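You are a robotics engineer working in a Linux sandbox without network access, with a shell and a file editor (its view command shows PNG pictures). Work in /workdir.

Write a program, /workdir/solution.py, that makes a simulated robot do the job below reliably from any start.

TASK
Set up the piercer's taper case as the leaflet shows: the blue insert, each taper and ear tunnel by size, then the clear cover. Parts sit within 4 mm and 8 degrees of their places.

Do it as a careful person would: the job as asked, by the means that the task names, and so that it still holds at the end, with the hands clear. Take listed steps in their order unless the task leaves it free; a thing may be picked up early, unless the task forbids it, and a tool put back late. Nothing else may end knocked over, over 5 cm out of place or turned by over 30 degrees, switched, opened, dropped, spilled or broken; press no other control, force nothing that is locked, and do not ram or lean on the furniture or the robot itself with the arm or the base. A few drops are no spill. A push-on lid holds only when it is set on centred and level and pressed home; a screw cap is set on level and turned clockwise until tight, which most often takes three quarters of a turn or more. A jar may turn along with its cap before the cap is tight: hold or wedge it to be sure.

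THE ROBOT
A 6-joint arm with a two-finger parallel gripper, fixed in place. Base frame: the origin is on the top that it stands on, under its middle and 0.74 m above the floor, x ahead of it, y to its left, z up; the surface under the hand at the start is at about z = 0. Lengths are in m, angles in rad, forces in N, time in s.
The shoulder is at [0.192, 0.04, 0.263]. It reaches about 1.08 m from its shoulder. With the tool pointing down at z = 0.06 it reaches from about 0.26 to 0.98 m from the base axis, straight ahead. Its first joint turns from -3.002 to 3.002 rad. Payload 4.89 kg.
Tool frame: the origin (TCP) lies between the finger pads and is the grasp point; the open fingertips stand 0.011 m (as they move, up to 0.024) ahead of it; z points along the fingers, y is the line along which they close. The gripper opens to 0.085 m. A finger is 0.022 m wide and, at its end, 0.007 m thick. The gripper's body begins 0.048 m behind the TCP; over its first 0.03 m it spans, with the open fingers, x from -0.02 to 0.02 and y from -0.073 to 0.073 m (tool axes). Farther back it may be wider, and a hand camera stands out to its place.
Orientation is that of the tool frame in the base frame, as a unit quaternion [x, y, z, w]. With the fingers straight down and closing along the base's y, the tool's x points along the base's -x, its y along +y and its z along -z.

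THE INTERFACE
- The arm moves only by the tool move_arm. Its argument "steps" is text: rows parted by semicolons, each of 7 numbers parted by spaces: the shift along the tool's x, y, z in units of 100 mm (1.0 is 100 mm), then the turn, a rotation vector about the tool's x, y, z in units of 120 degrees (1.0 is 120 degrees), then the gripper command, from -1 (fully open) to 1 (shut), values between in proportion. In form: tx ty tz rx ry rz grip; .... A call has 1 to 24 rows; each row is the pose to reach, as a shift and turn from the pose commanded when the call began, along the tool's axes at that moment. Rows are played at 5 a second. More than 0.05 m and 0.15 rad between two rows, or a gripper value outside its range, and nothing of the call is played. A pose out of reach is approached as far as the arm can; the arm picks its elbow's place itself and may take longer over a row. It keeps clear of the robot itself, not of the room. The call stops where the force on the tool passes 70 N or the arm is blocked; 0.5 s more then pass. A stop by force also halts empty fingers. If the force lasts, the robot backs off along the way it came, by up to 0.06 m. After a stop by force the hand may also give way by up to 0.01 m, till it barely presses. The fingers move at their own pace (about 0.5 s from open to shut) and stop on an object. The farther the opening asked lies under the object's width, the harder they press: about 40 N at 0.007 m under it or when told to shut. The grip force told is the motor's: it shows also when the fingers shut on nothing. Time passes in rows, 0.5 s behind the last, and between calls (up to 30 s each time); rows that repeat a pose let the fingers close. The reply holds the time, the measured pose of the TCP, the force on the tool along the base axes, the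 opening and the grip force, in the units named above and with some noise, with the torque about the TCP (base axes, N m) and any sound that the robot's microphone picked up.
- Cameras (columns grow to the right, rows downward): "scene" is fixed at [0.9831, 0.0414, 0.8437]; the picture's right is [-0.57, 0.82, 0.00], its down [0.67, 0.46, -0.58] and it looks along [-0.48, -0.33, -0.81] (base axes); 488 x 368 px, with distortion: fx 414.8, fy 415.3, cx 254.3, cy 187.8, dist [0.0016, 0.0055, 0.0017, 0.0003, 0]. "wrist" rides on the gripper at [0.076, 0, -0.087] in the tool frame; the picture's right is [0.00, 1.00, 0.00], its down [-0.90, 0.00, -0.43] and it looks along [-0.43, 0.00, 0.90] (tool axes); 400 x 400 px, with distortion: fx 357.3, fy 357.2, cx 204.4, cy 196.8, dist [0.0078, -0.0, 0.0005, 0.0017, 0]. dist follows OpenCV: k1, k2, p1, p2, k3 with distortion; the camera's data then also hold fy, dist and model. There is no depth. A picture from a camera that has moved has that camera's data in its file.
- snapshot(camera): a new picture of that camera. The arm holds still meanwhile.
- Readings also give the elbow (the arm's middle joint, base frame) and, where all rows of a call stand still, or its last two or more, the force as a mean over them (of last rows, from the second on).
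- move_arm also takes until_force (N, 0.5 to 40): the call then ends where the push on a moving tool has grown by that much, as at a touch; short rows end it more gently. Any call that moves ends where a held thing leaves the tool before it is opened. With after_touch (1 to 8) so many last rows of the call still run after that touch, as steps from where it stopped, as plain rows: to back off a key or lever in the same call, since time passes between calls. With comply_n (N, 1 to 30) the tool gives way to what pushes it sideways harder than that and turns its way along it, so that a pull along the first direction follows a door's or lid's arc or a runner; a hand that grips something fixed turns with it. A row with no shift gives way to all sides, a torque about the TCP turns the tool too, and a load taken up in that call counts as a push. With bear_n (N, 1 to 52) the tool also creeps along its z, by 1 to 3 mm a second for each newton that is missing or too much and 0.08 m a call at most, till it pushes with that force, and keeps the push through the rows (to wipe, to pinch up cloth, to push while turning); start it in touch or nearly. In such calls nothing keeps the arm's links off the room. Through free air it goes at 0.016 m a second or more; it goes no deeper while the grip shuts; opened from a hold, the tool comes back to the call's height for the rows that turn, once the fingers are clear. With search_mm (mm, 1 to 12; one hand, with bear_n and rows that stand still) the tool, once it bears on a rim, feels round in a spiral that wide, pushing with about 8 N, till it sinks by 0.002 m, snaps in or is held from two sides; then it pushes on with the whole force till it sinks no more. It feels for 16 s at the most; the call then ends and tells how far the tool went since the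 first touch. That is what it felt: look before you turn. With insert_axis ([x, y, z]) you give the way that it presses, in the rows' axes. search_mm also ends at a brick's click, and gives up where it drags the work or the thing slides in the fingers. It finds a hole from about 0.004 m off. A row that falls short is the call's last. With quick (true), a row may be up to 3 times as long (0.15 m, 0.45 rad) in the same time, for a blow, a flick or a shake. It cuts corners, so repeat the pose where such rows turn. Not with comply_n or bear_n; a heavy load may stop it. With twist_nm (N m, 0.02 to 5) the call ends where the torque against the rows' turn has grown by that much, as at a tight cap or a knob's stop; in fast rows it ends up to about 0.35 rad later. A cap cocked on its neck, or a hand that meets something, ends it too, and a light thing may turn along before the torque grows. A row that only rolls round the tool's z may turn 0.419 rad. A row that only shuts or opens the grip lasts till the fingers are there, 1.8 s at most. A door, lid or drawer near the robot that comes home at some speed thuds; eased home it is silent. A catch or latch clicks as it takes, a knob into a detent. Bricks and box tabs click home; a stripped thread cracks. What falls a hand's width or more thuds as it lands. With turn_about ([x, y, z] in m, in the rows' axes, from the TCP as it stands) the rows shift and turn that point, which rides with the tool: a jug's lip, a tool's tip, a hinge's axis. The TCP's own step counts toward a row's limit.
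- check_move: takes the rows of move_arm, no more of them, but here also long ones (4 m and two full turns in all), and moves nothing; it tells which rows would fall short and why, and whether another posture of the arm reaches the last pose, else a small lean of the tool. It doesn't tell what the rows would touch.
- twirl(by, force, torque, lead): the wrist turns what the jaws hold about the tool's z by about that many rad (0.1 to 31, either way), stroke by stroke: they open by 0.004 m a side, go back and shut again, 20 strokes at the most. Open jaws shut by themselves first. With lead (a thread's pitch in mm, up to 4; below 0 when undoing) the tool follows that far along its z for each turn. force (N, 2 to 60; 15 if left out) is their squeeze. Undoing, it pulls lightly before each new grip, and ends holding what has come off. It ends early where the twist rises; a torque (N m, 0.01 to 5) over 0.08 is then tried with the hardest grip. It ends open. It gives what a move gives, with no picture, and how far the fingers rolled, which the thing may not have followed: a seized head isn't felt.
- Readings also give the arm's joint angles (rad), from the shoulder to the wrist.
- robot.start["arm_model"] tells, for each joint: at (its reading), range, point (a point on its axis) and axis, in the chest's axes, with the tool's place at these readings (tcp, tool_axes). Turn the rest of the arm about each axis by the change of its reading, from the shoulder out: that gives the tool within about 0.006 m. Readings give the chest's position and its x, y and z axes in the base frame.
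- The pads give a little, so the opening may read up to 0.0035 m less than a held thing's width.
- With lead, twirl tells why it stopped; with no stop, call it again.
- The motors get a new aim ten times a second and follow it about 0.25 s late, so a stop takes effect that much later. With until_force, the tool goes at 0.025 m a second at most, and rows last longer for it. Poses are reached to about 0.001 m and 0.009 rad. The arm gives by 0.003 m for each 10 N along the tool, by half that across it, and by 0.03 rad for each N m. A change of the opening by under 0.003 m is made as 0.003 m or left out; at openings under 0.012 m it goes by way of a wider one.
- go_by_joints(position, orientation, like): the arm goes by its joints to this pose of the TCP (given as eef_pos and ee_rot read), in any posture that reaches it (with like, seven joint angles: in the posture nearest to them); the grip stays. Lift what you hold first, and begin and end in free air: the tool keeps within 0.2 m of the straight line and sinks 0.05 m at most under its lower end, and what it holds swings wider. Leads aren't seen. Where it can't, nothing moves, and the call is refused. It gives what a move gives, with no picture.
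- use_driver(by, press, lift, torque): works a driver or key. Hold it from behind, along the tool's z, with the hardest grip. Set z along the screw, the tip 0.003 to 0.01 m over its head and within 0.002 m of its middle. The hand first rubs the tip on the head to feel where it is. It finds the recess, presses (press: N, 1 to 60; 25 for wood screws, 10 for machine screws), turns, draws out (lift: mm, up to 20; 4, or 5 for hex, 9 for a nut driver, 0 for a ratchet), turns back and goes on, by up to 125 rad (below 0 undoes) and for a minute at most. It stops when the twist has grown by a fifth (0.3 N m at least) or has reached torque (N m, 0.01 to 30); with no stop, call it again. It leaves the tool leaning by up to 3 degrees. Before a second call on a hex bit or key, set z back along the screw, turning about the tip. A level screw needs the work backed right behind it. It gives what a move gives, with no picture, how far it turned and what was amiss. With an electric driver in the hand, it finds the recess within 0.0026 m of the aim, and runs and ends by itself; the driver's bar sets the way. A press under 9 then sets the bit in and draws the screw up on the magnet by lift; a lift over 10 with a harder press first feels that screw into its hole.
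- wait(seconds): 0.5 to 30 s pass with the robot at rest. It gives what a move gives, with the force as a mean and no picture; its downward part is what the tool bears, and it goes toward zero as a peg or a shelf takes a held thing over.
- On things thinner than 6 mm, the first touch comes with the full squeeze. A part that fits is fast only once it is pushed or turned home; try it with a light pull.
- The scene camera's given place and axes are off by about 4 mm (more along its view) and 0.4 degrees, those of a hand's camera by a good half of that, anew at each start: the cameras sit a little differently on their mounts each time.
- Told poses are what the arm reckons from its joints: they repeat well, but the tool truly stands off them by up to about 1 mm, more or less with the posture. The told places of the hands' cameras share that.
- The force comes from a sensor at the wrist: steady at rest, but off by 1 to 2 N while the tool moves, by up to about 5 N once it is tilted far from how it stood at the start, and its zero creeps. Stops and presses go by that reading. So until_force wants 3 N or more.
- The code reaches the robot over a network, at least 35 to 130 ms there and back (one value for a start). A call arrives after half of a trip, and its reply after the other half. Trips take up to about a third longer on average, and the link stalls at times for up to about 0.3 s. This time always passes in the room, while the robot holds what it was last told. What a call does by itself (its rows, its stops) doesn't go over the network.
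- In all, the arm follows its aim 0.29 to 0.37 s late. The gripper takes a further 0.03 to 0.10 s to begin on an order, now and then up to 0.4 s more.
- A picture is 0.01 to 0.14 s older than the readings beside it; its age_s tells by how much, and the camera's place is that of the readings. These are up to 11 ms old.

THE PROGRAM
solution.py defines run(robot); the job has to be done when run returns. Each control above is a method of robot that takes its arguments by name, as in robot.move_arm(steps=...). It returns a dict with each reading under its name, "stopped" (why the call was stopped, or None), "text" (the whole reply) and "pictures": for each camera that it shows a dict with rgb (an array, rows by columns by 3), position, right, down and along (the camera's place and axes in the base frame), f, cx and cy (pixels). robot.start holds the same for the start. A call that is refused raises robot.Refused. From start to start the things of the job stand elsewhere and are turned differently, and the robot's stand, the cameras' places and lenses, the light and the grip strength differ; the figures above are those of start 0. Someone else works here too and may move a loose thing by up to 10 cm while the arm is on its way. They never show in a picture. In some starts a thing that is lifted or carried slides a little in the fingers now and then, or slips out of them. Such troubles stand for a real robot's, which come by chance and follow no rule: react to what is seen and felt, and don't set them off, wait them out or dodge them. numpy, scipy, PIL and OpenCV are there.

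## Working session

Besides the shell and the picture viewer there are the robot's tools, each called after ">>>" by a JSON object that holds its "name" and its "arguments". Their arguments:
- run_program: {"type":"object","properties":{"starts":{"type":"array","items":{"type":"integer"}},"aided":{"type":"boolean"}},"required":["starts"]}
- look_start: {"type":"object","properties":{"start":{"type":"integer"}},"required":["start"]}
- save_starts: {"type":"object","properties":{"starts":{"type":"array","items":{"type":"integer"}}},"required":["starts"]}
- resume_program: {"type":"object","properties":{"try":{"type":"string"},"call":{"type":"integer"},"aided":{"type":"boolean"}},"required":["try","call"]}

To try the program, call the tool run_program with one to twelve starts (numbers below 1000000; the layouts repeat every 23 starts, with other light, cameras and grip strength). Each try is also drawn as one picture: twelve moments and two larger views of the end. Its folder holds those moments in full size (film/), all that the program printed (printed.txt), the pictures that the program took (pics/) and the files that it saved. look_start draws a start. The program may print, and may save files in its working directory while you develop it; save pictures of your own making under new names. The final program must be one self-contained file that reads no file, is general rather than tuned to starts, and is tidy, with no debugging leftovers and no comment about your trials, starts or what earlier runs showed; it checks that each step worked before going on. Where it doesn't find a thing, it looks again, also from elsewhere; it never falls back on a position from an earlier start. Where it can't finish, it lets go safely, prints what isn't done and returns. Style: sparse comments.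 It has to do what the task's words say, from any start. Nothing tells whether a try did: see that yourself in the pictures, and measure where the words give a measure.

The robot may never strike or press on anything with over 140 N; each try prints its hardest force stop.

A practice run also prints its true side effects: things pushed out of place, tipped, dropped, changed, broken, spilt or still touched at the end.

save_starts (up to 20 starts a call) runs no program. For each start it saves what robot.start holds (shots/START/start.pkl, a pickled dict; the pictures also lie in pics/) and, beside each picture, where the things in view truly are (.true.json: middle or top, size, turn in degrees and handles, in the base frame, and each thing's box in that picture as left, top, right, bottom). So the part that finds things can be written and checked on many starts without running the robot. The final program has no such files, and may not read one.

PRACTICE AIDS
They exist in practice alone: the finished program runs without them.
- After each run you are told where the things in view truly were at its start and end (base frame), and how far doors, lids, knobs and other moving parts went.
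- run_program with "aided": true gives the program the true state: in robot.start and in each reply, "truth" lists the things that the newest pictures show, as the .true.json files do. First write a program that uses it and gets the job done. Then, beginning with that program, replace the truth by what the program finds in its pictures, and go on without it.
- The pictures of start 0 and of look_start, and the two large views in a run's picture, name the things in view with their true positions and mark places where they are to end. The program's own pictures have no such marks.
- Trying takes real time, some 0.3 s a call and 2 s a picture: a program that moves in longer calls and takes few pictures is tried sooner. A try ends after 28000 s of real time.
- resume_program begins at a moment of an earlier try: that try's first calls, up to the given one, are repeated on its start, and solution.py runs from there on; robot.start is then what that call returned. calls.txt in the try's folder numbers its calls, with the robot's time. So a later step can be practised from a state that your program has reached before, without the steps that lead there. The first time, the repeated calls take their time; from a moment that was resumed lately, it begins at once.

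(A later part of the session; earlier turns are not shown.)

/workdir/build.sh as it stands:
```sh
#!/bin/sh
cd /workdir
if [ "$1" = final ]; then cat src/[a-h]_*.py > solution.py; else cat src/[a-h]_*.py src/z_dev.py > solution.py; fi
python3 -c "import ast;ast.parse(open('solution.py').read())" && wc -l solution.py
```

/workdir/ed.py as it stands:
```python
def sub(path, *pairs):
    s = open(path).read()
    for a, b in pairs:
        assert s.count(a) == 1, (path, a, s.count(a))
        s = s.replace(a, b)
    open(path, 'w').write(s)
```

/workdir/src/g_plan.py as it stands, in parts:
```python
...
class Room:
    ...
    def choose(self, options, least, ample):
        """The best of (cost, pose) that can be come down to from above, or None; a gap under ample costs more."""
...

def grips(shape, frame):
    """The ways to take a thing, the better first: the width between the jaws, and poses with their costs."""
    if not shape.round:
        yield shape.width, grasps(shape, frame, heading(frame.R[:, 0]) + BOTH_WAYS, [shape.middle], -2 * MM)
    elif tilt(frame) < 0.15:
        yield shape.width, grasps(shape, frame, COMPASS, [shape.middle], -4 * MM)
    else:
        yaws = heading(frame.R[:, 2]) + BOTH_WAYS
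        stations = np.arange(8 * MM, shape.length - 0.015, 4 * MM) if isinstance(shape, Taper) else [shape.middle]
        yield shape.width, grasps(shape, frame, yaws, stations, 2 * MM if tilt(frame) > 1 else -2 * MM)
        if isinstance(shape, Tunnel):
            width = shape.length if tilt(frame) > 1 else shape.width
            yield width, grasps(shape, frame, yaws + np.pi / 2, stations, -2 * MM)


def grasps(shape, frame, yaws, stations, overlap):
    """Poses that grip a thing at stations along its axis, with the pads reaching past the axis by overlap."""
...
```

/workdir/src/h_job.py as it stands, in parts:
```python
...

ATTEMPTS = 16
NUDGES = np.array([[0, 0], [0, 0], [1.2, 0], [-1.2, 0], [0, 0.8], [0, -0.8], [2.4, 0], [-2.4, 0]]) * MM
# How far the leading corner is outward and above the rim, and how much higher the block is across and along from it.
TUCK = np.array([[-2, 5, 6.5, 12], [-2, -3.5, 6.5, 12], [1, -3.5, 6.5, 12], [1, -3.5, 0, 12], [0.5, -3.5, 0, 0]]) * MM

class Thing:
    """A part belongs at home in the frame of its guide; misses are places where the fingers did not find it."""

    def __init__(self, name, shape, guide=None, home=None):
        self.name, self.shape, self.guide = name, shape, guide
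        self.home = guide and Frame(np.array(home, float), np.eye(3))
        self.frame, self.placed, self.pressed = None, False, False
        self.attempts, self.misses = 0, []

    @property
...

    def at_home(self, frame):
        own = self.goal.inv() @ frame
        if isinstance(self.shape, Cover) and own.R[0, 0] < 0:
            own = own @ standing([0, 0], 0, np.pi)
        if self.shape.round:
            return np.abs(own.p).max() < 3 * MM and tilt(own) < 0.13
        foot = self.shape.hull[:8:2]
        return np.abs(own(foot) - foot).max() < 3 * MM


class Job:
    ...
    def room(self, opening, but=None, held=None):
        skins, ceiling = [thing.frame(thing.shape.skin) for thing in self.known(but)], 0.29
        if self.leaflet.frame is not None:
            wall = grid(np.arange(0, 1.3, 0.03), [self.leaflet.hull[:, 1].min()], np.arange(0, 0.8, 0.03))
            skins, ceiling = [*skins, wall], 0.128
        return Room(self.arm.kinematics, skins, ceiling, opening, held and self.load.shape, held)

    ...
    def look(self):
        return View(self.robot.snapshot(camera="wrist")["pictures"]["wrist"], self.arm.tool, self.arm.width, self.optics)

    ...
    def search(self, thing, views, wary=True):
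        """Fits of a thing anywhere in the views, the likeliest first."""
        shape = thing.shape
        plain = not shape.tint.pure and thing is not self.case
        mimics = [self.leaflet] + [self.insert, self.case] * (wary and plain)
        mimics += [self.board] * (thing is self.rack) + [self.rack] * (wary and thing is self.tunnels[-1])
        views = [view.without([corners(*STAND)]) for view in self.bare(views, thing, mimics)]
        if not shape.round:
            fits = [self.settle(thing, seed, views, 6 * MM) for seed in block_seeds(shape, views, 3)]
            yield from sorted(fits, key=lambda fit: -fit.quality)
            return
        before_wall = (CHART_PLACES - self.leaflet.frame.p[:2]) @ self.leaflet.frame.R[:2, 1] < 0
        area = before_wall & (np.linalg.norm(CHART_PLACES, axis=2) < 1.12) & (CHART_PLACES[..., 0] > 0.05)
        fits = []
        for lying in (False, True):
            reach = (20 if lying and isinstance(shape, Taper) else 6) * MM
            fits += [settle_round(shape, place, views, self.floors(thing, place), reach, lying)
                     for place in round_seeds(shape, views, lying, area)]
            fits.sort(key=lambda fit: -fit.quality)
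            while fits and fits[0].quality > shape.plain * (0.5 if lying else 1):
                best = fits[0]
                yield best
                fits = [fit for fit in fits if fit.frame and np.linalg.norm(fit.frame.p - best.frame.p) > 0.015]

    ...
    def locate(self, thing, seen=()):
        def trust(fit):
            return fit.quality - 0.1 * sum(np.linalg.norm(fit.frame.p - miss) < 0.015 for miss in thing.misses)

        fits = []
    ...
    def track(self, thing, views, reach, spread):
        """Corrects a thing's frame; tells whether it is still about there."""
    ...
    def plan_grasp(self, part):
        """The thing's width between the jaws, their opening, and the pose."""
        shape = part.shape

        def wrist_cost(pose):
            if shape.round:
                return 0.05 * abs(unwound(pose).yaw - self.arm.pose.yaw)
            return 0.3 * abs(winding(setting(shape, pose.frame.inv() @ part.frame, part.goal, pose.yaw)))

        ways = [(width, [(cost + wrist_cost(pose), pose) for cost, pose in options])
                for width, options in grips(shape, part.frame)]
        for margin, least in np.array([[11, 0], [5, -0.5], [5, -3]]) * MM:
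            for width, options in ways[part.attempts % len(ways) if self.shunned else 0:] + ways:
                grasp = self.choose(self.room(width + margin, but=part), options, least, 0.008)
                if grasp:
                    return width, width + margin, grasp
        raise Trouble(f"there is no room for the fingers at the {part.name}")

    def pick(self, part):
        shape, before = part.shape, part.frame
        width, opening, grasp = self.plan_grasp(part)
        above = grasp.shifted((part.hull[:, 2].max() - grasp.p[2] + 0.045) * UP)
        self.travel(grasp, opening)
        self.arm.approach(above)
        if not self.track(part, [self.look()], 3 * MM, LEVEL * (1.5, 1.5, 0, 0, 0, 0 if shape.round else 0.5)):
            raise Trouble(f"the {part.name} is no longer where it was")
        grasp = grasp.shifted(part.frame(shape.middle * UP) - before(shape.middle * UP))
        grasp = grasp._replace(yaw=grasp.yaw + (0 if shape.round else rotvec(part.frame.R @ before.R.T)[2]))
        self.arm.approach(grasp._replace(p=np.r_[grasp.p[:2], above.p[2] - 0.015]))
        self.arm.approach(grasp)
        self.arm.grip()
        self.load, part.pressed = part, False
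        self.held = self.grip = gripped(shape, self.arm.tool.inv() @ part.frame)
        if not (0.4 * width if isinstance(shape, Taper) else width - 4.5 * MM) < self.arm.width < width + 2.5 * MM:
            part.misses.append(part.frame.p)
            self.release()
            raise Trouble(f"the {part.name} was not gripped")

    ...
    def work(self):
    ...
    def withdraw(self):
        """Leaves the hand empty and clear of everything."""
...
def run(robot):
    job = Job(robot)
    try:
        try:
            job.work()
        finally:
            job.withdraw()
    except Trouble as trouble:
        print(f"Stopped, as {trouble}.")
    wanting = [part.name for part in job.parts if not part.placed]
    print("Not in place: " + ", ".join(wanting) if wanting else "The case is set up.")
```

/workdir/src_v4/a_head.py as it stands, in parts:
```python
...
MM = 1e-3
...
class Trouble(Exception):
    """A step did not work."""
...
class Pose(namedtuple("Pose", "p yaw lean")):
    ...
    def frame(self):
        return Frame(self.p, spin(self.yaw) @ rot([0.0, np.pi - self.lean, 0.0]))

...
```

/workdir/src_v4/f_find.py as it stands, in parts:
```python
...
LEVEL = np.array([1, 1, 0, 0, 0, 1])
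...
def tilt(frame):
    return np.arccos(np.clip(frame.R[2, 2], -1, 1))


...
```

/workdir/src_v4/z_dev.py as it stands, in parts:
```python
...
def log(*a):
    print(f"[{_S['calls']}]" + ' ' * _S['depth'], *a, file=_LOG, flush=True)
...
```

```bash
cd /workdir && cat src/d_shape.py src/e_fit.py src/f_find.py
```

```text
# ---------------------------------------------------------------- the things

# Edges: the thing's tint ends, anything changes, it is darker inside, a dark line, a bright line.
TINT, STEP, SHADE, LINE, GLEAM = range(5)
COLUMNS = np.array([-88, -56, -22, 13, 49, 86]) * MM
FLOOR, PEG_ROW, INSERT_ROW = np.array([4, -24, 22]) * MM


class Edges(namedtuple("Edges", "points tangents outward kinds")):
    def where(self, keep):
        return Edges(*(part[keep] for part in self))


def join(parts):
    return Edges(*map(np.concatenate, zip(*parts)))


def spokes(count):
    angles = (np.arange(count) + 0.5) * 2 * np.pi / count
    return np.c_[np.cos(angles), np.sin(angles), 0 * angles]


def circle(centre, radius, kind, rise=0.0, count=24):
    out = spokes(count)
    return Edges(centre + radius * out, np.cross(UP, out), out + rise * UP, np.full(count, kind))


def segment(a, b, outward, kind, pitch):
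    count = max(2, int(np.linalg.norm(b - a) / pitch))
    points = a + np.outer((np.arange(count) + 0.5) / count, b - a)
    return Edges(points, np.tile(b - a, (count, 1)), np.tile(outward, (count, 1)), np.full(count, kind))


def rectangle(centre, half, kind, pitch):
    ends = centre + np.array([[1, 1, 0], [-1, 1, 0], [-1, -1, 0], [1, -1, 0]]) * np.r_[half[:2], 0]
    return join([segment(a, b, np.cross(b - a, UP), kind, pitch) for a, b in zip(ends, np.roll(ends, -1, 0))])


def box_outline(low, high, eye, kind, pitch):
    """The edges of a box that part the faces turned to the eye from the others."""
    faces = [(axis, side, np.eye(3)[axis] * (2 * side - 1)) for axis in range(3) for side in (0, 1)]
    seen = [(eye - (low, high)[side]) @ normal > 0 for _, side, normal in faces]
    parts = []
    for (i, s, first), front in zip(faces, seen):
        for (j, t, second), also in zip(faces, seen):
            if front and not also and i != j:
                ends = np.array([low, high])
                ends[:, i], ends[:, j] = ends[s, i], ends[t, j]
                parts.append(segment(*ends, first + second, kind, pitch))
    return join(parts)


def box_skin(low, high, pitch):
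    points = grid(*(np.linspace(a, b, int((b - a) / pitch) + 2) for a, b in zip(low, high)))
    return points[np.any((points == low) | (points == high), 1)]


class Shape:
    """Its origin is the middle of its underside. A part is gripped over its width at the height middle,
    with the fingertips at the height tips, and goes into its seat by depth, under the force push.
    A fit of the quality plain is believed anywhere, one of faint where the thing is expected, one of dim in its seat.
    It rights itself from a tilt of steady, and is carried no lower than carry."""
    round = steel = False
    plain, faint, dim = 0.3, 0.22, 0.3
    steady, carry, viewing_height = 0.1, 0.055, 0.28


class Block(Shape):
    turns = np.radians(np.arange(0, 180, 3))

    def __init__(self, size, tint, shade):
        self.size, self.tint, self.shade = np.array(size) * MM, tint, shade
        self.high = self.size * [0.5, 0.5, 1]
        self.low = self.high - self.size
        self.hull = corners(self.low, self.high)
        self.skin = box_skin(self.low, self.high, 5 * MM)

    def edges(self, eye):
        return box_outline(self.low, self.high, eye, TINT, 6 * MM)

    def chart(self, views):
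        return chart(views, self.paint, (0, self.size[2]))

    def paint(self, view):
        return (view.layer(self.tint)[..., 0] - self.shade).clip(-0.4, 0.4)

    def pattern(self, points):
        """What the chart should and should not show round the origin."""
        outside = np.max(np.abs(points) - self.high[:2], -1)
        return outside < 0, (outside > 0) & (outside < 12 * MM)


class Insert(Block):
    turns = np.radians(np.arange(0, 360, 3))
    width, middle, tips, depth, play = np.array([38, 11, 7, 5, 0]) * MM
    plain, faint, dim, push = 0.6, 0.4, 0.4, 45

    def __init__(self):
        super().__init__((214, 38, 15), COLOURS[1], 0.7)

    def edges(self, eye):
        holes = [circle([x, 0, self.size[2]], (5.3 + i) * MM, SHADE) for i, x in enumerate(COLUMNS)]
        return join([box_outline(self.low, self.high, eye, TINT, 4 * MM), *holes])


class Case(Block):
    turns = Insert.turns

    def __init__(self):
        super().__init__((242, 116, 14), WARM, 0)
        ribs = rectangle([0, INSERT_ROW, 7.5 * MM], np.array([109.5, 21.5]) * MM, GLEAM, 5 * MM)
        ribs = ribs.where(np.any(np.abs(ribs.points[:, :2] - [0, INSERT_ROW]) < [0.098, 0.013], 1))
        rim = rectangle(12 * MM * UP, np.array([119.7, 56.6]) * MM, GLEAM, 7 * MM)
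        parts, floor = [ribs, rim], self.skin[self.skin[:, 2] == 0] + FLOOR * UP
        skin = [floor, ribs.points + 1.5 * MM * (unit(ribs.outward) + UP)]
        skin += [rim.points + side * unit(rim.outward) for side in (-1.5 * MM, 1.5 * MM)]
        for i, x in enumerate(COLUMNS):
            label = np.array([x, -44 * MM, FLOOR + 0.3 * MM])
            peg = circle([x, PEG_ROW, self.size[2]], (2 + i) * MM, STEP, count=8 + 3 * i)
            letters = rectangle(label + np.array([5.1, -0.45, 0]) * MM, np.array([6.4, 1.9]) * MM, SHADE, 1.2 * MM)
            digits = rectangle(label + np.array([-7.6, 0.05, 0]) * MM, np.array([3.5, 2.55]) * MM, SHADE, 1.5 * MM)
            parts += [peg, letters, digits]
            skin.append(peg.points)
        self.marks, self.skin = join(parts), np.concatenate(skin)

    def edges(self, eye):
        return self.marks

    def chart(self, views):
        return chart(views, lambda view: view.darkness(7).clip(0, 0.3), [7 * MM])

    def pattern(self, points):
        gap = KDTree(self.marks.points[:, :2]).query(points)[0]
        return gap < 4 * MM, (gap > 6 * MM) & (gap < 20 * MM)


class LinedCase(Case):
    """The case with the insert in it."""
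    plain, faint, seat = 0.45, 0.3, np.array([0, INSERT_ROW, FLOOR])

    def __init__(self):
        super().__init__()
        self.insert = Insert()
        self.tint = self.insert.tint

    def edges(self, eye):
        lining = self.insert.edges(eye - self.seat)
        aside = np.any(np.abs(self.marks.points - self.seat)[:, :2] > self.insert.high[:2] + 8 * MM, 1)
        return join([self.marks.where(aside), lining._replace(points=lining.points + self.seat)])

    def chart(self, views):
        return self.insert.chart(views)

    def pattern(self, points):
        return self.insert.pattern(points - self.seat[:2])


class Rack(Block):
    cups = grid([-55.5, 0, 55.5], [-29, 29], [0]) * MM

    def __init__(self):
        super().__init__((172, 116, 6), WARM, 0.6)

    def add_cups(self, feet):
        """A cup is as wide as the taper with its foot in it needs; an empty one counts as the widest."""
        for cup in self.cups:
            number = min([5, *np.flatnonzero(np.linalg.norm(feet - cup, axis=1) < 0.015)])
            rim = cup + (9.3 + number) * MM * spokes(24)
            self.skin = np.r_[self.skin, rim + 12 * MM * UP, rim + 18 * MM * UP]


class Cover(Block):
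    width, middle, tips, depth, play = np.array([16, 108, 101, 10, 2]) * MM
    plain, faint, push = 0.42, 0.36, 10

    def __init__(self):
        super().__init__((233, 107, 90), TEAL, 0.6)
        handle = np.array([[-26, -8, 90], [26, 8, 116]]) * MM
        self.hull = np.r_[self.hull, corners(*handle)]
        self.skin = np.r_[self.skin, box_skin(*handle, 5 * MM)]

    def edges(self, eye):
        handle = rectangle(116 * MM * UP, np.array([23.5, 5.5]) * MM, STEP, 1.2 * MM)
        return join([super().edges(eye), handle])


class Leaflet(Block):
    """It stands like a tent, with the printed side toward its -y."""
    turns = Insert.turns

    def __init__(self):
        super().__init__((420, 193, 265), WARM, 0.6)
        skin = box_skin(self.low - [0.03, 0, 0], self.high + [0.03, 0, 0], 12 * MM)
        self.hull, self.skin = (np.c_[p[:, 0], p[:, 1] * (1 - p[:, 2] / self.size[2]), p[:, 2]] for p in (self.hull, skin))

    def edges(self, eye):
        feet, ridge = self.hull[[0, 4]], self.hull[[1, 5]]
        sides = [segment(a, b, a * [1, 0, 0], TINT, 8 * MM) for a, b in zip(feet, ridge)]
        return join([segment(*feet, feet.mean(0), TINT, 8 * MM), *sides])

    def chart(self, views):
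        return chart(views, self.paint, [0])

    def pattern(self, points):
        front = points[..., 1] < self.low[1] + 0.03
        return [part & front for part in super().pattern(points)]


class Round(Shape):
    """A turned shape, given by heights and radii in mm."""
    round, bore, faint, viewing_height = True, 0.0, 0.12, 0.22

    def __init__(self, number, heights, radii):
        self.number, self.tint = number, COLOURS[number]
        self.steel = self.tint is WARM
        self.heights, self.radii = np.array(heights) * MM, np.array(radii) * MM
        self.length = self.heights[-1]
        levels = np.linspace(0, self.length, int(self.length / 0.004) + 1)
        self.hull = self.skin = np.concatenate([self.radius(z) * spokes(12) + z * UP for z in levels])

    def radius(self, z):
        return np.interp(z, self.heights, self.radii)

    def contour(self, eye, levels, kind):
        """The lines along which the side turns away from the eye."""
        r = self.radius(levels)
        slope = (self.radius(levels + 1e-4) - r) / 1e-4
        cosine = (r + slope * (eye[2] - levels)) / (np.hypot(*eye[:2]) + 1e-9)
        sides = []
        for angle in heading(eye) + np.outer([1, -1], np.arccos(cosine.clip(-1, 1))):
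            out = np.c_[np.cos(angle), np.sin(angle), 0 * angle]
            side = Edges(r[:, None] * out + np.outer(levels, UP), slope[:, None] * out + UP, out, np.full(len(r), kind))
            sides.append(side.where(np.abs(cosine) < 0.95))
        return join(sides)

    def visible(self, edges, eye):
        """Leaves out what the shape hides itself, and outline that lies in front of it."""
        probes = edges.points + 0.4 * MM * unit(edges.outward) * np.where(edges.kinds == SHADE, -1, 1)[:, None]
        steps = np.linspace(-1, 1, 60) ** 3 * 1.2 * self.length
        x, y, z = (probes[:, None] + steps[:, None] * unit(eye - probes)[:, None]).T
        r = np.hypot(x, y)
        solid = (z > 0) & (z < self.length) & (r < self.radius(z)) & (r > self.bore)
        return edges.where(~solid[steps > 0].any(0) & ~(solid.any(0) & (edges.kinds == TINT)))


class Taper(Round):
    middle, tips, depth = np.array([24, 17.5, 15]) * MM
    plain, steady, carry = 0.36, 0.16, 0.08

    def __init__(self, number):
        super().__init__(number, (0, 32, 69.3 + 2.8 * number), (5 + number, 5 + number, 2.1))
        self.width, self.dim = (11.7 + 2 * number) * MM, 0.2 if self.steel else 0.06

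    def edges(self, eye):
        side = STEP if self.steel else TINT
        levels = np.r_[13, 16, 24, 32.5:self.length / MM:5] * MM
        rings = [circle(z * MM * UP, self.width / 2 - 0.4 * MM, LINE) for z in (20.5, 28.5)]
        tip = circle(self.length * UP, self.radii[-1], side, 1, 8)
        return self.visible(join([self.contour(eye, levels, side), tip, *rings]), eye)


class Tunnel(Round):
    middle, tips, depth = np.array([8, 1.5, 10]) * MM
    plain, steady = 0.48, 0.46

    def __init__(self, number):
        super().__init__(number, (0, 4, 12, 16), np.array([6.85, 5, 5, 6.85]) + number)
        self.width, self.bore = 2 * self.radii[0], (4.05 + number) * MM

    def edges(self, eye):
        side = STEP if self.steel else TINT
        parts = [self.contour(eye, np.array([2, 5, 7, 9, 11, 14]) * MM, side)]
        for z, rise in ((0, -1), (self.length, 1)):
            parts += [circle(z * UP, self.width / 2, side, rise), circle(z * UP, self.bore, SHADE, -rise)]
        return self.visible(join(parts), eye)


# ---------------------------------------------------------------- fitting a shape to pictures

Fit = namedtuple("Fit", "frame quality")


class Trace:
    """A shape's edges as one view should show them."""

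    def __init__(self, shape, frame, view):
        camera = view.camera
        edges = shape.edges(frame.inv()(camera.p))
        self.view, self.image, self.kinds = view, view.layer(shape.tint), edges.kinds
        self.points = frame(edges.points)
        normals = unit(np.cross(edges.tangents @ frame.R.T, self.points - camera.p))
        self.normals = normals * np.sign(np.sum(normals * (edges.outward @ frame.R.T), 1, keepdims=True))
        flat = self.normals @ camera.R[:, :2]
        self.across = unit(flat)
        self.pixel = (self.points - camera.p) @ camera.R[:, 2] * np.linalg.norm(flat, axis=1) / view.f
        self.pixels = view.project(self.points)
        self.shown = view.shows(self.pixels)

    def respond(self, pixels):
        """How plainly each edge shows at these pixels; 1 is plain."""
        span = np.where(self.kinds >= LINE, np.maximum(1.8, 1.5 * MM / (np.abs(self.pixel) + 1e-6)), 1.2)
        inner, middle, outer = (cv2.remap(self.image, (pixels + (k * span)[:, None] * self.across).astype(np.float32),
                                          None, cv2.INTER_LINEAR) for k in (-1, 0, 1))
        inside, on, outside = (np.maximum(np.maximum(s[..., 1], s[..., 2]), s[..., 3]) for s in (inner, middle, outer))
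        change = inner - outer
        return np.choose(self.kinds, [change[..., 0] / 0.6, np.linalg.norm(change[..., 1:], axis=-1) / 0.35,
                                      (outside - inside) / 0.2, (np.minimum(inside, outside) - on) / 0.15,
                                      (on - np.maximum(inside, outside)) / 0.15])

    def offsets(self, reach):
        """How far outward each edge really lies, and how sure that is."""
        steps = np.arange(-reach - 1, reach + 1.1, 0.33)[:, None]
        response = self.respond(self.pixels + steps[..., None] * self.across)
        best = np.argmax(np.tanh(response / 2) * np.exp(-0.3 * (steps / reach) ** 2), 0)
        top = response[best, np.arange(len(best))]
        share = np.maximum(response - 0.7 * top, 0) * (np.abs(steps - steps[best, 0]) < 1.5)
        offset = (share * steps).sum(0) / (share.sum(0) + 1e-9)
        return offset, np.tanh(np.maximum(top, 0)) ** 2 * self.shown * (np.abs(offset) < reach)


def facing(views, shape, frame):
    return [view for view in views if view.shows(view.project(frame(shape.skin[::7]))).mean() > 0.15]


def slide(shape, frame, views, reach=0.0, step=1.5 * MM):
    """The best of all level shifts of a frame within reach."""
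    steps = np.arange(-int(reach / step), int(reach / step) + 1) * step
    shifts = grid(steps, steps, [0.0])
    total, count = np.zeros(len(shifts)), 20.0
    for view in views:
        trace = Trace(shape, frame, view)
        pixels = view.project(trace.points + shifts[:, None])
        shown = view.shows(pixels)
        total, count = total + (np.tanh(trace.respond(pixels)) * shown).sum(1), count + shown.sum(1)
    best = np.argmax(total / count)
    return Fit(frame.moved(shifts[best]), (total / count)[best])


def refine(shape, seed, views, spread, axes=np.eye(3), reaches=(4, 3, 2, 1.5, 1.5), mount_spread=None):
    """Pulls a frame onto the edges in the views. Spread is how far it is free to shift (mm) and to
    turn (degrees) about the axes; with mount_spread the camera's seat is corrected along with it."""
    freedom = np.r_[spread, np.zeros(6) if mount_spread is None else mount_spread]
    freedom = freedom * np.tile(np.repeat([MM, np.radians(1)], 3), 2)
    pivot = seed(shape.hull.mean(0))
    frame, change = seed, np.zeros(12)
    for reach in reaches if views else ():
        rows, misses, weights = [], [], []
        for view in views:
            trace, camera = Trace(shape, frame, view), view.camera
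            offset, sure = trace.offsets(reach)
            n, points = trace.normals, trace.points
            rows.append(np.c_[n @ axes, np.cross(points - pivot, n) @ axes, -n @ camera.R,
                              -np.cross(points - camera.p, n) @ camera.R] * freedom / trace.pixel[:, None])
            misses.append(offset)
            weights.append(sure)
        J, miss, sure = map(np.concatenate, (rows, misses, weights))
        step, weight = np.zeros(12), sure
        for _ in range(4):
            step = np.linalg.solve(J.T * weight @ J + np.eye(12), J.T * weight @ miss - change)
            weight = sure / (1 + ((miss - J @ step) / (0.3 * reach)) ** 2)
        change += step
        shift, turn, _, _ = (change * freedom).reshape(4, 3)
        turn = rot(axes @ turn)
        frame = Frame(pivot + axes @ shift + turn @ (seed.p - pivot), turn @ seed.R)
        if mount_spread is not None:
            _, _, shift, turn = (step * freedom).reshape(4, 3)
            views[0].optics.mount = views[0].optics.mount @ Frame(shift, rot(turn))
    return slide(shape, frame, views)


def best_of(fits):
    return max(fits, key=lambda fit: fit.quality, default=Fit(None, -1.0))


def calibrate(shape, frame, views):
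    """Finds the camera's seat from views of one thing with the wrist rolled differently."""
    optics, seen, turns = views[0].optics, [], np.radians([0, -0.8, 0.8, -1.6, 1.6])
    for view in views:
        tries = [frame.moved(z * MM * UP, turn * UP) for z in range(-9, 10, 3) for turn in turns]
        rough = best_of(slide(shape, start, [view], 14 * MM, 1.2 * MM) for start in tries)
        seen.append(refine(shape, rough.frame, [view], (2, 2, 3, 0, 0, 1)).frame)
        frame, turns = Frame(frame.p, seen[-1].R), [0.0]
    rows = np.concatenate([np.c_[np.eye(3)[:, :2], -view.seat.R] for view in views])
    both = np.linalg.lstsq(rows, np.concatenate([own.p - frame.p for own in seen]), rcond=None)[0]
    optics.mount = optics.mount.moved(both[2:])
    return refine(shape, frame.moved(np.r_[both[:2], 0]), views, (3, 3, 0, 0, 0, 1),
                  reaches=(3, 3, 2, 2, 1.5, 1.5), mount_spread=[2] * 3 + [0.2] * 3)


# ---------------------------------------------------------------- finding things

LEVEL = np.array([1, 1, 0, 0, 0, 1])
FREE = np.array([3, 3, 2, 8, 8, 8])


def standing(place, z, yaw=0.0):
    return Frame(np.r_[place[:2], z], spin(yaw))


def tilt(frame):
    return np.arccos(np.clip(frame.R[2, 2], -1, 1))


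def block_seeds(shape, views, count):
    """Where the shape's pattern matches the chart best."""
    image = shape.chart(views)
    half = int((np.hypot(*shape.high[:2]) + 0.02) / CELL)
    steps = np.arange(-half, half + 1) * CELL
    wanted, unwanted = shape.pattern(np.dstack(np.meshgrid(steps, steps)))
    pattern = blur((wanted / wanted.sum() - unwanted / unwanted.sum()).astype(np.float32), 0.8)
    best, yaws = np.full_like(image, -9), np.zeros_like(image)
    for yaw in shape.turns:
        turned = cv2.warpAffine(pattern, cv2.getRotationMatrix2D((half, half), -np.degrees(yaw), 1), pattern.shape)
        score = cv2.filter2D(image, -1, turned, borderType=cv2.BORDER_CONSTANT)
        yaws[score > best] = yaw
        best = np.maximum(best, score)
    return [standing(CHART_PLACES[cell], 0, yaws[cell]) for cell in peaks(best, count, 0.03)]


def settle_block(shape, seed, views, reach, turns=(0,)):
    views = facing(views, shape, seed)
    rough = best_of(slide(shape, seed.moved(0, np.radians(turn) * UP), views, reach) for turn in turns)
    return refine(shape, rough.frame, views, 3 * LEVEL)


def round_seeds(shape, views, lying, area):
    """Spots of the shape's colour; for steel, dark spots or a standing taper's dark rings."""
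    height = shape.width / 2 if lying else shape.middle + 3 * MM
    radius, ringed = shape.width / 2 / CELL, isinstance(shape, Taper)
    if shape.steel:
        image = chart(views, lambda view: view.darkness(7 if ringed else 21).clip(0, 0.6), [height])
    else:
        image = chart(views, lambda view: view.layer(shape.tint)[..., 0].clip(0, 1), [height])
    if shape.steel and ringed and not lying:
        r = np.hypot(*np.mgrid[-15:16, -15:16])
        ring, beyond = np.exp(-(r - radius) ** 2), (r > 1.5 * radius) & (r < 15)
        score = cv2.filter2D(image, -1, ring / ring.sum() - beyond / beyond.sum())
    else:
        score = blur(image, 0.7 * radius) - (1 + shape.steel) * blur(image, 2 * radius)
    return [CHART_PLACES[cell] for cell in peaks(score * area, 8, 0.02) if score[cell] > 0.005]


def resting(shape, place, floor, lean=0.0, yaw=0.0):
    """The shape with its middle over a place, leaning that much toward yaw, and touching the floor."""
    R = spin(yaw) @ rot([0, lean, 0])
    return Frame(np.r_[place[:2] - shape.middle * R[:2, 2], floor - (shape.hull @ R[2]).min()], R)


def settle_round(shape, place, views, floors, reach, lying):
    if isinstance(shape, Taper):
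        leans = [(np.pi / 2, yaw) for yaw in np.arange(32) * np.pi / 16] if lying else [(0, 0)]
    elif lying:
        leans = [(np.pi / 2, yaw) for yaw in np.arange(8) * np.pi / 8]
    else:
        leans = [(0, 0)] + [(0.4, yaw) for yaw in np.arange(6) * np.pi / 3]
    seeds = [resting(shape, place, floor, *lean) for floor in floors for lean in leans]
    views = facing(views, shape, seeds[0])
    rough = sorted((slide(shape, seed, views, reach, max(1.5 * MM, reach / 9)) for seed in seeds),
                   key=lambda fit: -fit.quality)
    fit = best_of(refine(shape, fit.frame, views, FREE, reaches=(3, 2, 2, 1.5, 1.5))
                  for fit in rough[:3] if fit.quality > 0.1)
    if fit.frame is None:
        return fit
    if tilt(fit.frame) < 0.6:
        floor = min(floors, key=lambda z: abs(z - fit.frame.p[2]))
        plumb = refine(shape, standing(fit.frame(shape.middle * UP), floor), views, 2 * LEVEL)
        propped = len(floors) > 1 and tilt(fit.frame) > 0.14
        fit = plumb if plumb.quality > fit.quality - (0.03 if propped else 0.12) else fit
    if shape.steel and isinstance(shape, Taper):
        clutter = np.mean([slide(shape, fit.frame.moved(4 * MM * aside), views).quality for aside in spokes(8)])
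        return Fit(fit.frame, fit.quality - clutter)
    return fit
```

```bash
cd /workdir && cat src/z_dev.py drops.py mkresume.py rep.py ed.py
```

```text
# ======== dev logging
import pickle as _pk, time as _time, functools as _ft, traceback as _tb
_LOG = open('log.txt', 'w')
np.set_printoptions(precision=1, suppress=True, linewidth=200)
_S = dict(calls=0, truth={}, job=None, depth=0, shots=[])
def log(*a):
    print(f"[{_S['calls']}]" + ' ' * _S['depth'], *a, file=_LOG, flush=True)
def _key(t):
    n = t['name']; w = round(t['size'][0] * 1000)
    return {'taper': f'{w-2} mm taper', 'ear tunnel': f'{w-4} mm ear tunnel', 'taper case': 'case', 'taper insert': 'insert', 'case cover': 'cover', 'drip board': 'board', 'drying rack': 'rack'}.get(n, n)
def _note(r):
    for t in r.get('truth', []) or []:
        k = _key(t); old = _S['truth'].get(k)
        if old and any(w in k for w in ('taper','tunnel','case','cover','rack','board','insert','leaflet')) and np.linalg.norm(np.subtract(old['centre'], t['centre'])) > 0.0025 and not (_S['job'] and _S['job'].load and _S['job'].load.name == k):
            log('TRUTH', k, 'moved', old['centre'], '->', t['centre'], 'tilt', t['tilt'])
        _S['truth'][k] = t
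class _Robot:
    def __init__(s, r): s.r = r; s.start = r.start; s.Refused = r.Refused; _note(r.start)
    def __getattr__(s, n):
        def f(**k):
            _S['calls'] += 1; r = getattr(s.r, n)(**k); _note(r); _S['forces'] = _S.get('forces', [])[-3:] + [r.get('contact_force')]
            if n == 'snapshot':
                j = _S['job']
                _S['shots'].append(dict(call=_S['calls'], pic=r['pictures'][k['camera']], tool=tuple(j.arm.tool), width=j.arm.width, mount=tuple(j.optics.mount), truth=dict(_S['truth']), stack=[x.name for x in _tb.extract_stack()][-8:-1],
                    grip=j.load and tuple(j.grip), placed=[t.name for t in j.things if t.placed], opening=j.arm.opening, spots=j.spots, load=j.load and j.load.name, held=j.load and tuple(j.held), frames={t.name: tuple(t.frame) for t in j.things if t.frame is not None}))
            elif n == 'check_move':
                if 'fall short' in r['text']: log('CHECK', r['text'][:200])
            elif r.get('stopped') and 'as much as was asked' in r['stopped']: pass
            elif r.get('stopped') or 'out of reach' in r['text'] or not r['text'].startswith('time'):
                log('STOP', r.get('stopped'), '|', [l for l in r['text'].split('\n') if 'reach' in l], 'F', r.get('contact_force'), 'T', r.get('wrist_torque'))
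            if 'sound' in r['text'] or 'heard' in r['text']: log('SOUND', [l for l in r['text'].split('\n') if 'sound' in l or 'heard' in l])
            return r
        return f
def _fr(thing, f):
    if f is None: return 'None'
    sh = thing.shape; top = sh.length if sh.round else sh.hull[:, 2].max(); c = f(top / 2 * UP)
    s = f"({c[0]*1e3:.1f},{c[1]*1e3:.1f},{c[2]*1e3:.1f}) " + (f"tilt {np.degrees(tilt(f)):.0f}" if sh.round else f"yaw {np.degrees(heading(f.R[:,0])):.1f} tilt {np.degrees(tilt(f)):.1f}")
    t = _S['truth'].get(thing.name)
    if t: s += f" err {(c - t['centre'])*1e3} true " + (f"tilt {t['tilt']}" if sh.round else f"yaw {t['yaw']} tilt {t['tilt']}")
    return s
def _po(p): return f"({p.p[0]*1e3:.1f},{p.p[1]*1e3:.1f},{p.p[2]*1e3:.1f}) yaw {np.degrees(p.yaw):.0f} lean {np.degrees(p.lean):.0f}"
def _wrap(cls, name, after=None, enter=False):
    if not hasattr(cls, name): return
    old = getattr(cls, name)
    def new(self, *a, **k):
        if enter: log(name, *[x.name for x in a if isinstance(x, Thing)], f"t={_S['job'].arm.reading['time']} cpu={_time.process_time():.0f}"); _S['depth'] += 1
        try: r = old(self, *a, **k)
        except Trouble as e:
            if not getattr(e, 'told', 0): e.told = 1; log('TROUBLE in', name, ':', e, f"w {_S['job'].arm.width*1e3:.1f} at", _S['job'].arm.tool.p * 1e3)
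            raise
        finally:
            if enter: _S['depth'] -= 1
        if after: after(self, r, *a, **k)
        return r
    setattr(cls, name, new)
for _n in ('install', 'take_stock', 'review', 'pick', 'place', 'survey'): _wrap(Job, _n, None, True)
_wrap(Job, 'set_down')
_wrap(Job, 'way_to', lambda j, r, *a: (j.load or not r) and log('way', r and (len(r), f'level {j.room(j.arm.width, held=j.held).height(r[-1])*1e3:.0f}')))
_wrap(Job, 'locate', lambda j, r, t, *a: log('located', t.name, _fr(t, t.frame)))
_wrap(Job, 'settle', lambda j, r, t, *a: t.guide and log(' settle', t.name, f'q {r.quality:.2f}', _fr(t, r.frame)))
_wrap(Job, 'calibrate', lambda j, r: log('calibrated', r, j.optics.mount.p * 1e3, _fr(j.case, j.case.frame)))
_wrap(Job, 'tuck', lambda j, r, s: log('tucked', j.arm.reading['contact_force'], j.arm.reading['wrist_torque']))
_wrap(Job, 'release', lambda j, r: log('released'))
_wrap(Job, 'seated', lambda j, r, t, *a: log('seated', t.name, r, f"q {_S['fit'].quality:.2f}", _fr(t, t.frame), 'off', (t.goal.inv() @ t.frame).p * 1e3))
_wrap(Job, 'choose', lambda j, r, room, o, least, ample: least < 0.01 and (log('chose', _po(r), f'gap {room.hand_gap(r)*1e3:.1f}') if r else log('chose nothing')))
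_wrap(Arm, 'press', lambda a, r, p, f: log('press', f, f'{r*1e3:.1f}', _S['forces'][-2:]))
_wrap(Arm, 'feel', lambda a, r, pose, f, *x, **k: (f < 5 or r > .0015) and log('feel', f, 'off', (a.tool.p - pose.p) * 1e3, 'mrad', rotvec(pose.frame.R.T @ a.tool.R) * 1e3, 'F', a.reading['contact_force'], 'T', a.reading['wrist_torque']))
_wrap(Arm, 'set_opening', lambda a, r, o: log(f'opening {o*1e3:.1f} -> {a.width*1e3:.1f}', a.reading['grasp_force']))
_refine = refine
def refine(*a, **k):
    _S['fit'] = _refine(*a, **k); return _S['fit']
def _held(j): return f"{j.held.p*1e3} lean {np.degrees(upright_lean(j.load.shape, j.held)):.1f}"
_wrap(Job, 'track', lambda j, r, t, *a: log('track', t.name, r, f"q {_S['fit'].quality:.2f}", _fr(t, t.frame)))
_wrap(Job, 'check_hold', lambda j, r, *a: log('hold', f"slid {(j.held.p - j.grip.p)[2]*1e3:.1f}", _held(j), f'w {j.arm.width*1e3:.1f}', _fr(j.load, j.arm.tool @ j.held)))
_search = Job.search
def _s(self, thing, *a, **k):
    for fit in _search(self, thing, *a, **k):
        log('search', thing.name, f'q {fit.quality:.2f}', _fr(thing, fit.frame), f'cpu={_time.process_time():.0f}'); yield fit
Job.search = _s
_init = Job.__init__
def _i(self, robot): _S['job'] = self; _init(self, robot)
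Job.__init__ = _i
_run = run
def run(robot):
    try: (_resumed if '_resumed' in globals() else _run)(_Robot(robot))
    except BaseException:
        log(_tb.format_exc()); raise
    finally:
        log('end', _S['job'].arm.reading['time'], f'cpu={_time.process_time():.0f}'); _pk.dump(_S['shots'], open('shots.pkl', 'wb'))
rng=np.random.default_rng(SEED)
def attempt(P, f):
    j.chosen=[]; P.attempts+=1
    try:
        j.set_down(); f(P); j.shunned=[]
    except Trouble as e:
        j.shunned+=j.chosen; log('FAILED',e)
def rel(P):
    t=_S['truth'][P.name]; c=_S['truth']['case']; d=(np.array(t['centre'])-c['centre'])@spin(np.radians(c['yaw']))
    return f"at {(d+[0,0,.007])*1e3} tilt {t['tilt']} yaw {(t['yaw']-c['yaw']+180)%360-180}"
def drop(P):
    j.locate(P); j.pick(P); P.placed=False
    if tilt(P.frame)>0.2: j.set_down(); return
    xy=rng.uniform([-.12,-.07],[.12,.07]); w=j.case.frame(np.r_[xy,0]); u=np.r_[spokes(12)[rng.integers(12),:2],0]
    pose=j.room(a.width,held=j.held).lifted(unwound(a.pose._replace(p=np.r_[w[:2],0])),0.105)
    j.travel(pose.shifted(-.04*u)); a.move(pose.shifted(-.04*u)); a.opening=a.width+.005; a.hold=0
    a.move(pose.shifted(-.02*u),pose,pose.shifted(.02*u))
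    P.frame=standing(w,0); j.load=j.held=None; P.dropped=xy
for P in PARTS:
    stuck=False
    for k in range(N):
        P.dropped=None
        for _ in range(3):
            if P.dropped is None: attempt(P,drop)
        if P.dropped is None: break
        c0=_S['calls']; P.attempts=0; P.misses=[]; first=None; j.shunned=[]
        for n in range(6):
            if first is None:
                try: j.locate(P)
                except Trouble: pass
                first=rel(P)
            attempt(P,j.install)
            if P.placed: break
        log('DROP',P.name,P.dropped*1e3,'call',c0,'landed',first,'->','ok' if P.placed else 'STUCK '+rel(P),n+1)
        if not P.placed: break
    for _ in range(3):
        if not P.placed and P.dropped is None: attempt(P,j.install)
# usage: mkresume.py runtag snapshotcall bodyfile ; resume at call snapshotcall-1 (a move)
import sys,pickle,glob,base64,subprocess,numpy as np
tag,call,body=sys.argv[1],int(sys.argv[2]),open(sys.argv[3]).read()
from dev import shots,rundir
X=shots(tag); x=[x for x in X if x['call']==call][0]
st=pickle.load(open('/workdir/shots/0/start.pkl','rb'))
L=lambda f:[np.asarray(a).tolist() for a in f]
x0=[y for y in X if y.get('spots') is not None]; x0=(x0 or X)[0]; feet=L([x0['frames']['rack'].inv()(x0['frames'][f'{10+2*i} mm taper'].p) for i in range(6)]) if 'rack' in x0['frames'] else []
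state=dict(feet=feet,frames={k:L(f) for k,f in x['frames'].items()},mount=L(x['mount']),casts=L(X[0]['view'].optics.casts[:12]),load=x['load'],held=x['held'] and L(x['held']),
  placed=x.get('placed',[]),opening=x.get('opening',x['width']-.008 if x['load'] else x['width']),spots=L(x['spots']) if x.get('spots') is not None else None,model=st['arm_model'],pic={k:np.asarray(st['pictures']['wrist'][k]).tolist() for k in ('position','right','down','along')})
subprocess.run(['./build.sh'])
open('solution.py','a').write(f'''
_STATE = {state!r}
def _resumed(robot):
    F = lambda f: Frame(*map(np.array, f)); s = _STATE
    robot.start = dict(robot.start, arm_model=s['model'], pictures=dict(wrist=s['pic'])); _S['calls'] = {call-1}
    j = Job(robot); j.optics.mount = F(s['mount']); j.optics.casts = s['casts']; j.arm.opening = s['opening']; j.spots = np.array(s['spots'])
    for t in j.things:
        t.frame = F(s['frames'][t.name]) if t.name in s['frames'] else None; t.placed = t.name in s['placed']
        if t.name == s["load"]: j.load, j.held, j.grip, j.arm.hold = t, F(s["held"]), F(s["held"]), j.arm.width
    T = {{t.name: t for t in j.things}}; a = j.arm
    if j.rack.frame is not None: j.rack.shape.add_cups(np.array(s['feet']))
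    j.take_stock = lambda: None
    if j.insert.placed: j.case.shape = LinedCase()
''' + ''.join('    '+l+'\n' for l in body.split('\n')))
print('resume',rundir(tag).split('/')[-1],'at',call-1)
# usage: rep.py NNN : trouble lines of a batch
import sys,glob,re
for d in sorted(glob.glob(f'/workdir/runs/{sys.argv[1]}_*')):
    L=open(d+'/log.txt').read().split('\n'); cur=''; out=[]
    for l in L:
        m=re.search(r'install (.*) t=',l)
        if m: cur=m.group(1)
        if re.search(r'TROUBLE|way None|Error|STOP (?!.*left the tool)',l): out.append(f'   {cur}: '+re.sub(r' +',' ',l)[:150])
    print(d.split('/')[-1],[l for l in L if '] end' in l],[re.search(r'press \S+ (\S+)',l).group(1) for l in L if ' press ' in l]); print('\n'.join(out[:int(sys.argv[2]) if len(sys.argv)>2 else 8]))
def sub(path, *pairs):
    s = open(path).read()
    for a, b in pairs:
        assert s.count(a) == 1, (path, a, s.count(a))
        s = s.replace(a, b)
    open(path, 'w').write(s)
```

```bash
cd /workdir && rm -rf src_v5 && cp -r src src_v5 && python3 - <<'EOF'
from ed import sub
sub('src/h_job.py',
('''    def at_home(self, frame):
''','''    def missed(self, frame):
        return sum(np.linalg.norm(frame.p - miss) < 0.015 for miss in self.misses)

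    def at_home(self, frame):
'''),
('''            return fit.quality - 0.1 * sum(np.linalg.norm(fit.frame.p - miss) < 0.015 for miss in thing.misses)
''','''            return fit.quality - 0.1 * thing.missed(fit.frame)
'''),
('''"""A part belongs at home in the frame of its guide; misses are places where the fingers did not find it."""''',
 '''"""A part belongs at home in the frame of its guide; misses are places where the hand did not find it."""'''),
('''        if not self.track(part, [self.look()], 3 * MM, LEVEL * (1.5, 1.5, 0, 0, 0, 0 if shape.round else 0.5)):
            raise Trouble(f"the {part.name} is no longer where it was")
''','''        seen = self.track(part, [self.look()], 3 * MM, LEVEL * (1.5, 1.5, 0, 0, 0, 0 if shape.round else 0.5))
        if not seen and not (shape.round and part.missed(before)):
            part.misses.append(before.p)
            raise Trouble(f"the {part.name} is no longer where it was")
'''),
('''        plain = not shape.tint.pure and thing is not self.case
        mimics = [self.leaflet] + [self.insert, self.case] * (wary and plain)
''','''        pale = not shape.tint.pure and thing is not self.case
        mimics = [self.leaflet] + [self.insert, self.case] * (wary and pale)
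'''),
('''        ways = [(width, [(cost + wrist_cost(pose), pose) for cost, pose in options])
                for width, options in grips(shape, part.frame)]
        for margin, least in np.array([[11, 0], [5, -0.5], [5, -3]]) * MM:
            for width, options in ways[part.attempts % len(ways) if self.shunned else 0:] + ways:
                grasp = self.choose(self.room(width + margin, but=part), options, least, 0.008)
''','''        for margin, least, shallow in LEEWAYS:
            ways = list(grips(shape, part.frame, shallow))
            first = part.attempts % len(ways) if self.shunned else 0
            for width, options in ways[first:] + ways[:first]:
                options = [(cost + wrist_cost(pose), pose) for cost, pose in options]
                grasp = self.choose(self.room(width + margin, but=part), options, least, 0.008)
'''),
('''ATTEMPTS = 16
''','''ATTEMPTS = 16
# From roomy to cramped: the jaws' extra opening, the least gap round the hand, and whether a shallow grip will do.
LEEWAYS = ((11 * MM, 0.0, False), (5 * MM, -0.5 * MM, False), (5 * MM, -0.5 * MM, True), (5 * MM, -3 * MM, True))
'''),
('''    try:
        try:
            job.work()
        finally:
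            job.withdraw()
    except Trouble as trouble:
        print(f"Stopped, as {trouble}.")
''','''    for stage in (job.work, job.withdraw):
        try:
            stage()
        except Exception as trouble:
            print(f"Stopped: {trouble}.")
'''),
)
sub('src/g_plan.py',
('def grips(shape, frame):','def grips(shape, frame, shallow):'),
('''        yield shape.width, grasps(shape, frame, yaws, stations, 2 * MM if tilt(frame) > 1 else -2 * MM)
        if isinstance(shape, Tunnel):
            width = shape.length if tilt(frame) > 1 else shape.width
            yield width, grasps(shape, frame, yaws + np.pi / 2, stations, -2 * MM)
''','''        overlap = -0.27 * shape.width if shallow else -2 * MM
        yield shape.width, grasps(shape, frame, yaws, stations, 2 * MM if tilt(frame) > 1 and not shallow else overlap)
        if isinstance(shape, Tunnel):
            width = shape.length if tilt(frame) > 1 else shape.width
            yield width, grasps(shape, frame, yaws + np.pi / 2, stations, overlap)
'''))
sub('src/z_dev.py',
('''_init = Job.__init__
''','''_work = Job.work
def _w(self):
    try: _work(self)
    except Exception: log('Error', _tb.format_exc()); raise
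Job.work = _w
_init = Job.__init__
'''))
EOF
ls runs | tail -8; grep -h "DROP" runs/026*/log.txt | cut -c1-220; grep -h "DROP" runs/025*/log.txt | cut -c1-220
```

```text
023_start83
023_start87
023_start88
023_start89
023_start90
024_start76
025_start90
026_start83
[210] DROP 10 mm taper [-57.2 -28.2] call 94 landed at [-34.1 -44.8  14. ] tilt 81 yaw 51.0 -> ok 4
[304] DROP 10 mm taper [-97.9  14. ] call 226 landed at [-197.3   17.     6. ] tilt 90 yaw -84.0 -> ok 2
[397] DROP 10 mm taper [ 54.9 -43.7] call 320 landed at [-18.8 -80.6   6. ] tilt 90 yaw 114.0 -> ok 2
[517] DROP 12 mm taper [-54.  22.] call 415 landed at [-44.4 -45.5  11. ] tilt 90 yaw -85.0 -> ok 3
[642] DROP 14 mm taper [ 14.9 -49. ] call 565 landed at [ 35.3 -41.7  12. ] tilt 90 yaw -92.0 -> STUCK at [ 35.3 -41.7  12. ] tilt 90 yaw -92.0 4
[736] DROP 16 mm taper [ 40.6 -10.8] call 660 landed at [ 75.5 -36.8  15. ] tilt 85 yaw 34.0 -> ok 2
[1042] DROP 18 mm taper [32.  65.4] call 948 landed at [-6.1 25.7 29. ] tilt 91 yaw 176.0 -> ok 3
[1190] DROP 18 mm taper [-26.  -43.8] call 1111 landed at [-73.8  28.5  29. ] tilt 90 yaw -175.0 -> ok 2
[1548] DROP 18 mm taper [-37.    1.5] call 1259 landed at [ 218.9  550.6 -730. ] tilt 90 yaw -88.0 -> STUCK at [ 218.9  550.6 -730. ] tilt 90 yaw -88.0 4
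[1682] DROP 20 mm taper [-94.3 -55.4] call 1605 landed at [-220.3  -27.8    9. ] tilt 99 yaw -98.0 -> ok 2
[1776] DROP 20 mm taper [-71.5  53.8] call 1698 landed at [-172.6   25.4   11. ] tilt 90 yaw -77.0 -> ok 2
[1869] DROP 20 mm taper [83.8 20.2] call 1792 landed at [ 62.7 118.8  11. ] tilt 90 yaw -150.0 -> ok 2
[333] DROP 10 mm ear tunnel [ 2.8 63.1] call 282 landed at [39.3 72.3  8. ] tilt 0 yaw -131.0 -> ok 1
[400] DROP 10 mm ear tunnel [107.7 -26.3] call 350 landed at [135.    1.6   8. ] tilt 0 yaw 52.0 -> ok 1
[468] DROP 10 mm ear tunnel [-18.4  45.9] call 416 landed at [-28.5  83.5   8. ] tilt 0 yaw -47.0 -> ok 1
[602] DROP 12 mm ear tunnel [ 11.9 -66.1] call 484 landed at [-14.7 -38.7  12. ] tilt 0 yaw 55.0 -> ok 1
[735] DROP 12 mm ear tunnel [60.8  5.3] call 618 landed at [ 66.5 -29.2  12. ] tilt 0 yaw 57.0 -> ok 1
[1085] DROP 12 mm ear tunnel [ 69.2 -27.6] call 751 landed at [ 64.6 -25.1  11. ] tilt 90 yaw -6.0 -> STUCK at [ 63.6 -26.1  11. ] tilt 90 yaw -7.0 6
[1246] DROP 14 mm ear tunnel [-11.2 -51.2] call 1104 landed at [-38.4 -24.3  12. ] tilt 0 yaw -177.0 -> ok 4
[1410] DROP 14 mm ear tunnel [-71.2 -33.3] call 1262 landed at [-105.4  -23.2   12. ] tilt 90 yaw -22.0 -> ok 3
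[1566] DROP 14 mm ear tunnel [ 60.1 -30.7] call 1426 landed at [ 40.2 -43.7  12. ] tilt 90 yaw -27.0 -> ok 3
[1637] DROP 16 mm ear tunnel [115.4  64.6] call 1585 landed at [71.3 75.8  8. ] tilt 0 yaw -67.0 -> ok 1
[1853] DROP 16 mm ear tunnel [53.9  5.8] call 1653 landed at [ 91.3 -40.6  12. ] tilt 180 yaw -63.0 -> STUCK at [ 91.3 -40.6  12. ] tilt 180 yaw -63.0 6
[2228] DROP 18 mm ear tunnel [-81.4  65.8] call 1871 landed at [-91.2 102.6   8. ] tilt 0 yaw 176.0 -> STUCK at [ 49.6 -22.9  26. ] tilt 0 yaw 178.0 6
[2449] DROP 20 mm ear tunnel [  3.9 -53.8] call 2250 landed at [-46.7 -40.2  12. ] tilt 0 yaw 13.0 -> STUCK at [-46.7 -40.2  12. ] tilt 0 yaw 13.0 6
```

```bash
cd /workdir && (echo "SEED=11; N=3; PARTS=j.tunnels"; sed 's/rng.uniform(\[-.12,-.07\],\[.12,.07\])/rng.uniform([-.10,-.045],[.10,.02])/' drops.py) > body.py && python3 mkresume.py 023_start90 266 body.py
```

```text
1645 solution.py
resume 023_start90 at 265
```

>>> {"name": "resume_program", "arguments": {"try": "023_start90", "call": 265, "aided": true}}

```text
start 90: the program ran to its end; ended at 5171 s after 2405 calls; force stops 0; side effects: wj tunnel pink is still touched; picture: runs/027_start90/film.png
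truly, at the start (base frame, m): taper case middle [0.609, -0.231, 0.007], turned -179.0 degrees; taper insert middle [0.595, -0.347, 0.008], turned -5.0 degrees; taper middle [0.874, -0.278, 0.041], turned 144.0 degrees; ear tunnel middle [0.38, -0.254, 0.014], turned 51.0 degrees; taper middle [0.795, -0.292, 0.042], turned 144.0 degrees; ear tunnel middle [0.585, -0.009, 0.008], turned -115.0 degrees; taper middle [0.885, -0.358, 0.044], turned 144.0 degrees; ear tunnel middle [0.32, -0.138, 0.008], turned -2.0 degrees; taper middle [0.919, -0.312, 0.045], turned 144.0 degrees; ear tunnel middle [0.213, -0.254, 0.008], turned 110.0 degrees; taper middle [0.84, -0.325, 0.047], turned 144.0 degrees; ear tunnel middle [0.417, -0.271, 0.014], turned -1.0 degrees; taper middle [0.662, -0.024, 0.042], turned -75.0 degrees; ear tunnel middle [0.451, -0.055, 0.008], turned -163.0 degrees; case cover middle [0.32, -0.363, 0.058], turned -178.0 degrees; drip board middle [0.354, -0.22, 0.003], turned 179.0 degrees
truly, at the end (base frame, m): taper case middle [0.609, -0.231, 0.007], turned -179.0 degrees; taper insert middle [0.61, -0.253, 0.012], turned -179.0 degrees; taper middle [0.698, -0.252, 0.039], turned 57.0 degrees; ear tunnel middle [0.698, -0.207, 0.012], turned 128.0 degrees; taper middle [0.667, -0.252, 0.04], turned -142.0 degrees; ear tunnel middle [0.665, -0.206, 0.012], turned 171.0 degrees; taper middle [0.632, -0.254, 0.042], turned -123.0 degrees; ear tunnel middle [0.544, -0.224, 0.012], turned 90.0 degrees; taper middle [0.598, -0.254, 0.043], turned -125.0 degrees; ear tunnel middle [0.597, -0.207, 0.012], turned -17.0 degrees; taper middle [0.561, -0.254, 0.045], turned 57.0 degrees; ear tunnel middle [0.523, -0.209, 0.02], turned 163.0 degrees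; taper middle [0.524, -0.255, 0.046], turned -167.0 degrees; ear tunnel middle [0.645, -0.215, 0.016], turned 157.0 degrees; case cover middle [0.32, -0.363, 0.058], turned -178.0 degrees; drip board middle [0.354, -0.22, 0.003], turned 179.0 degrees
```

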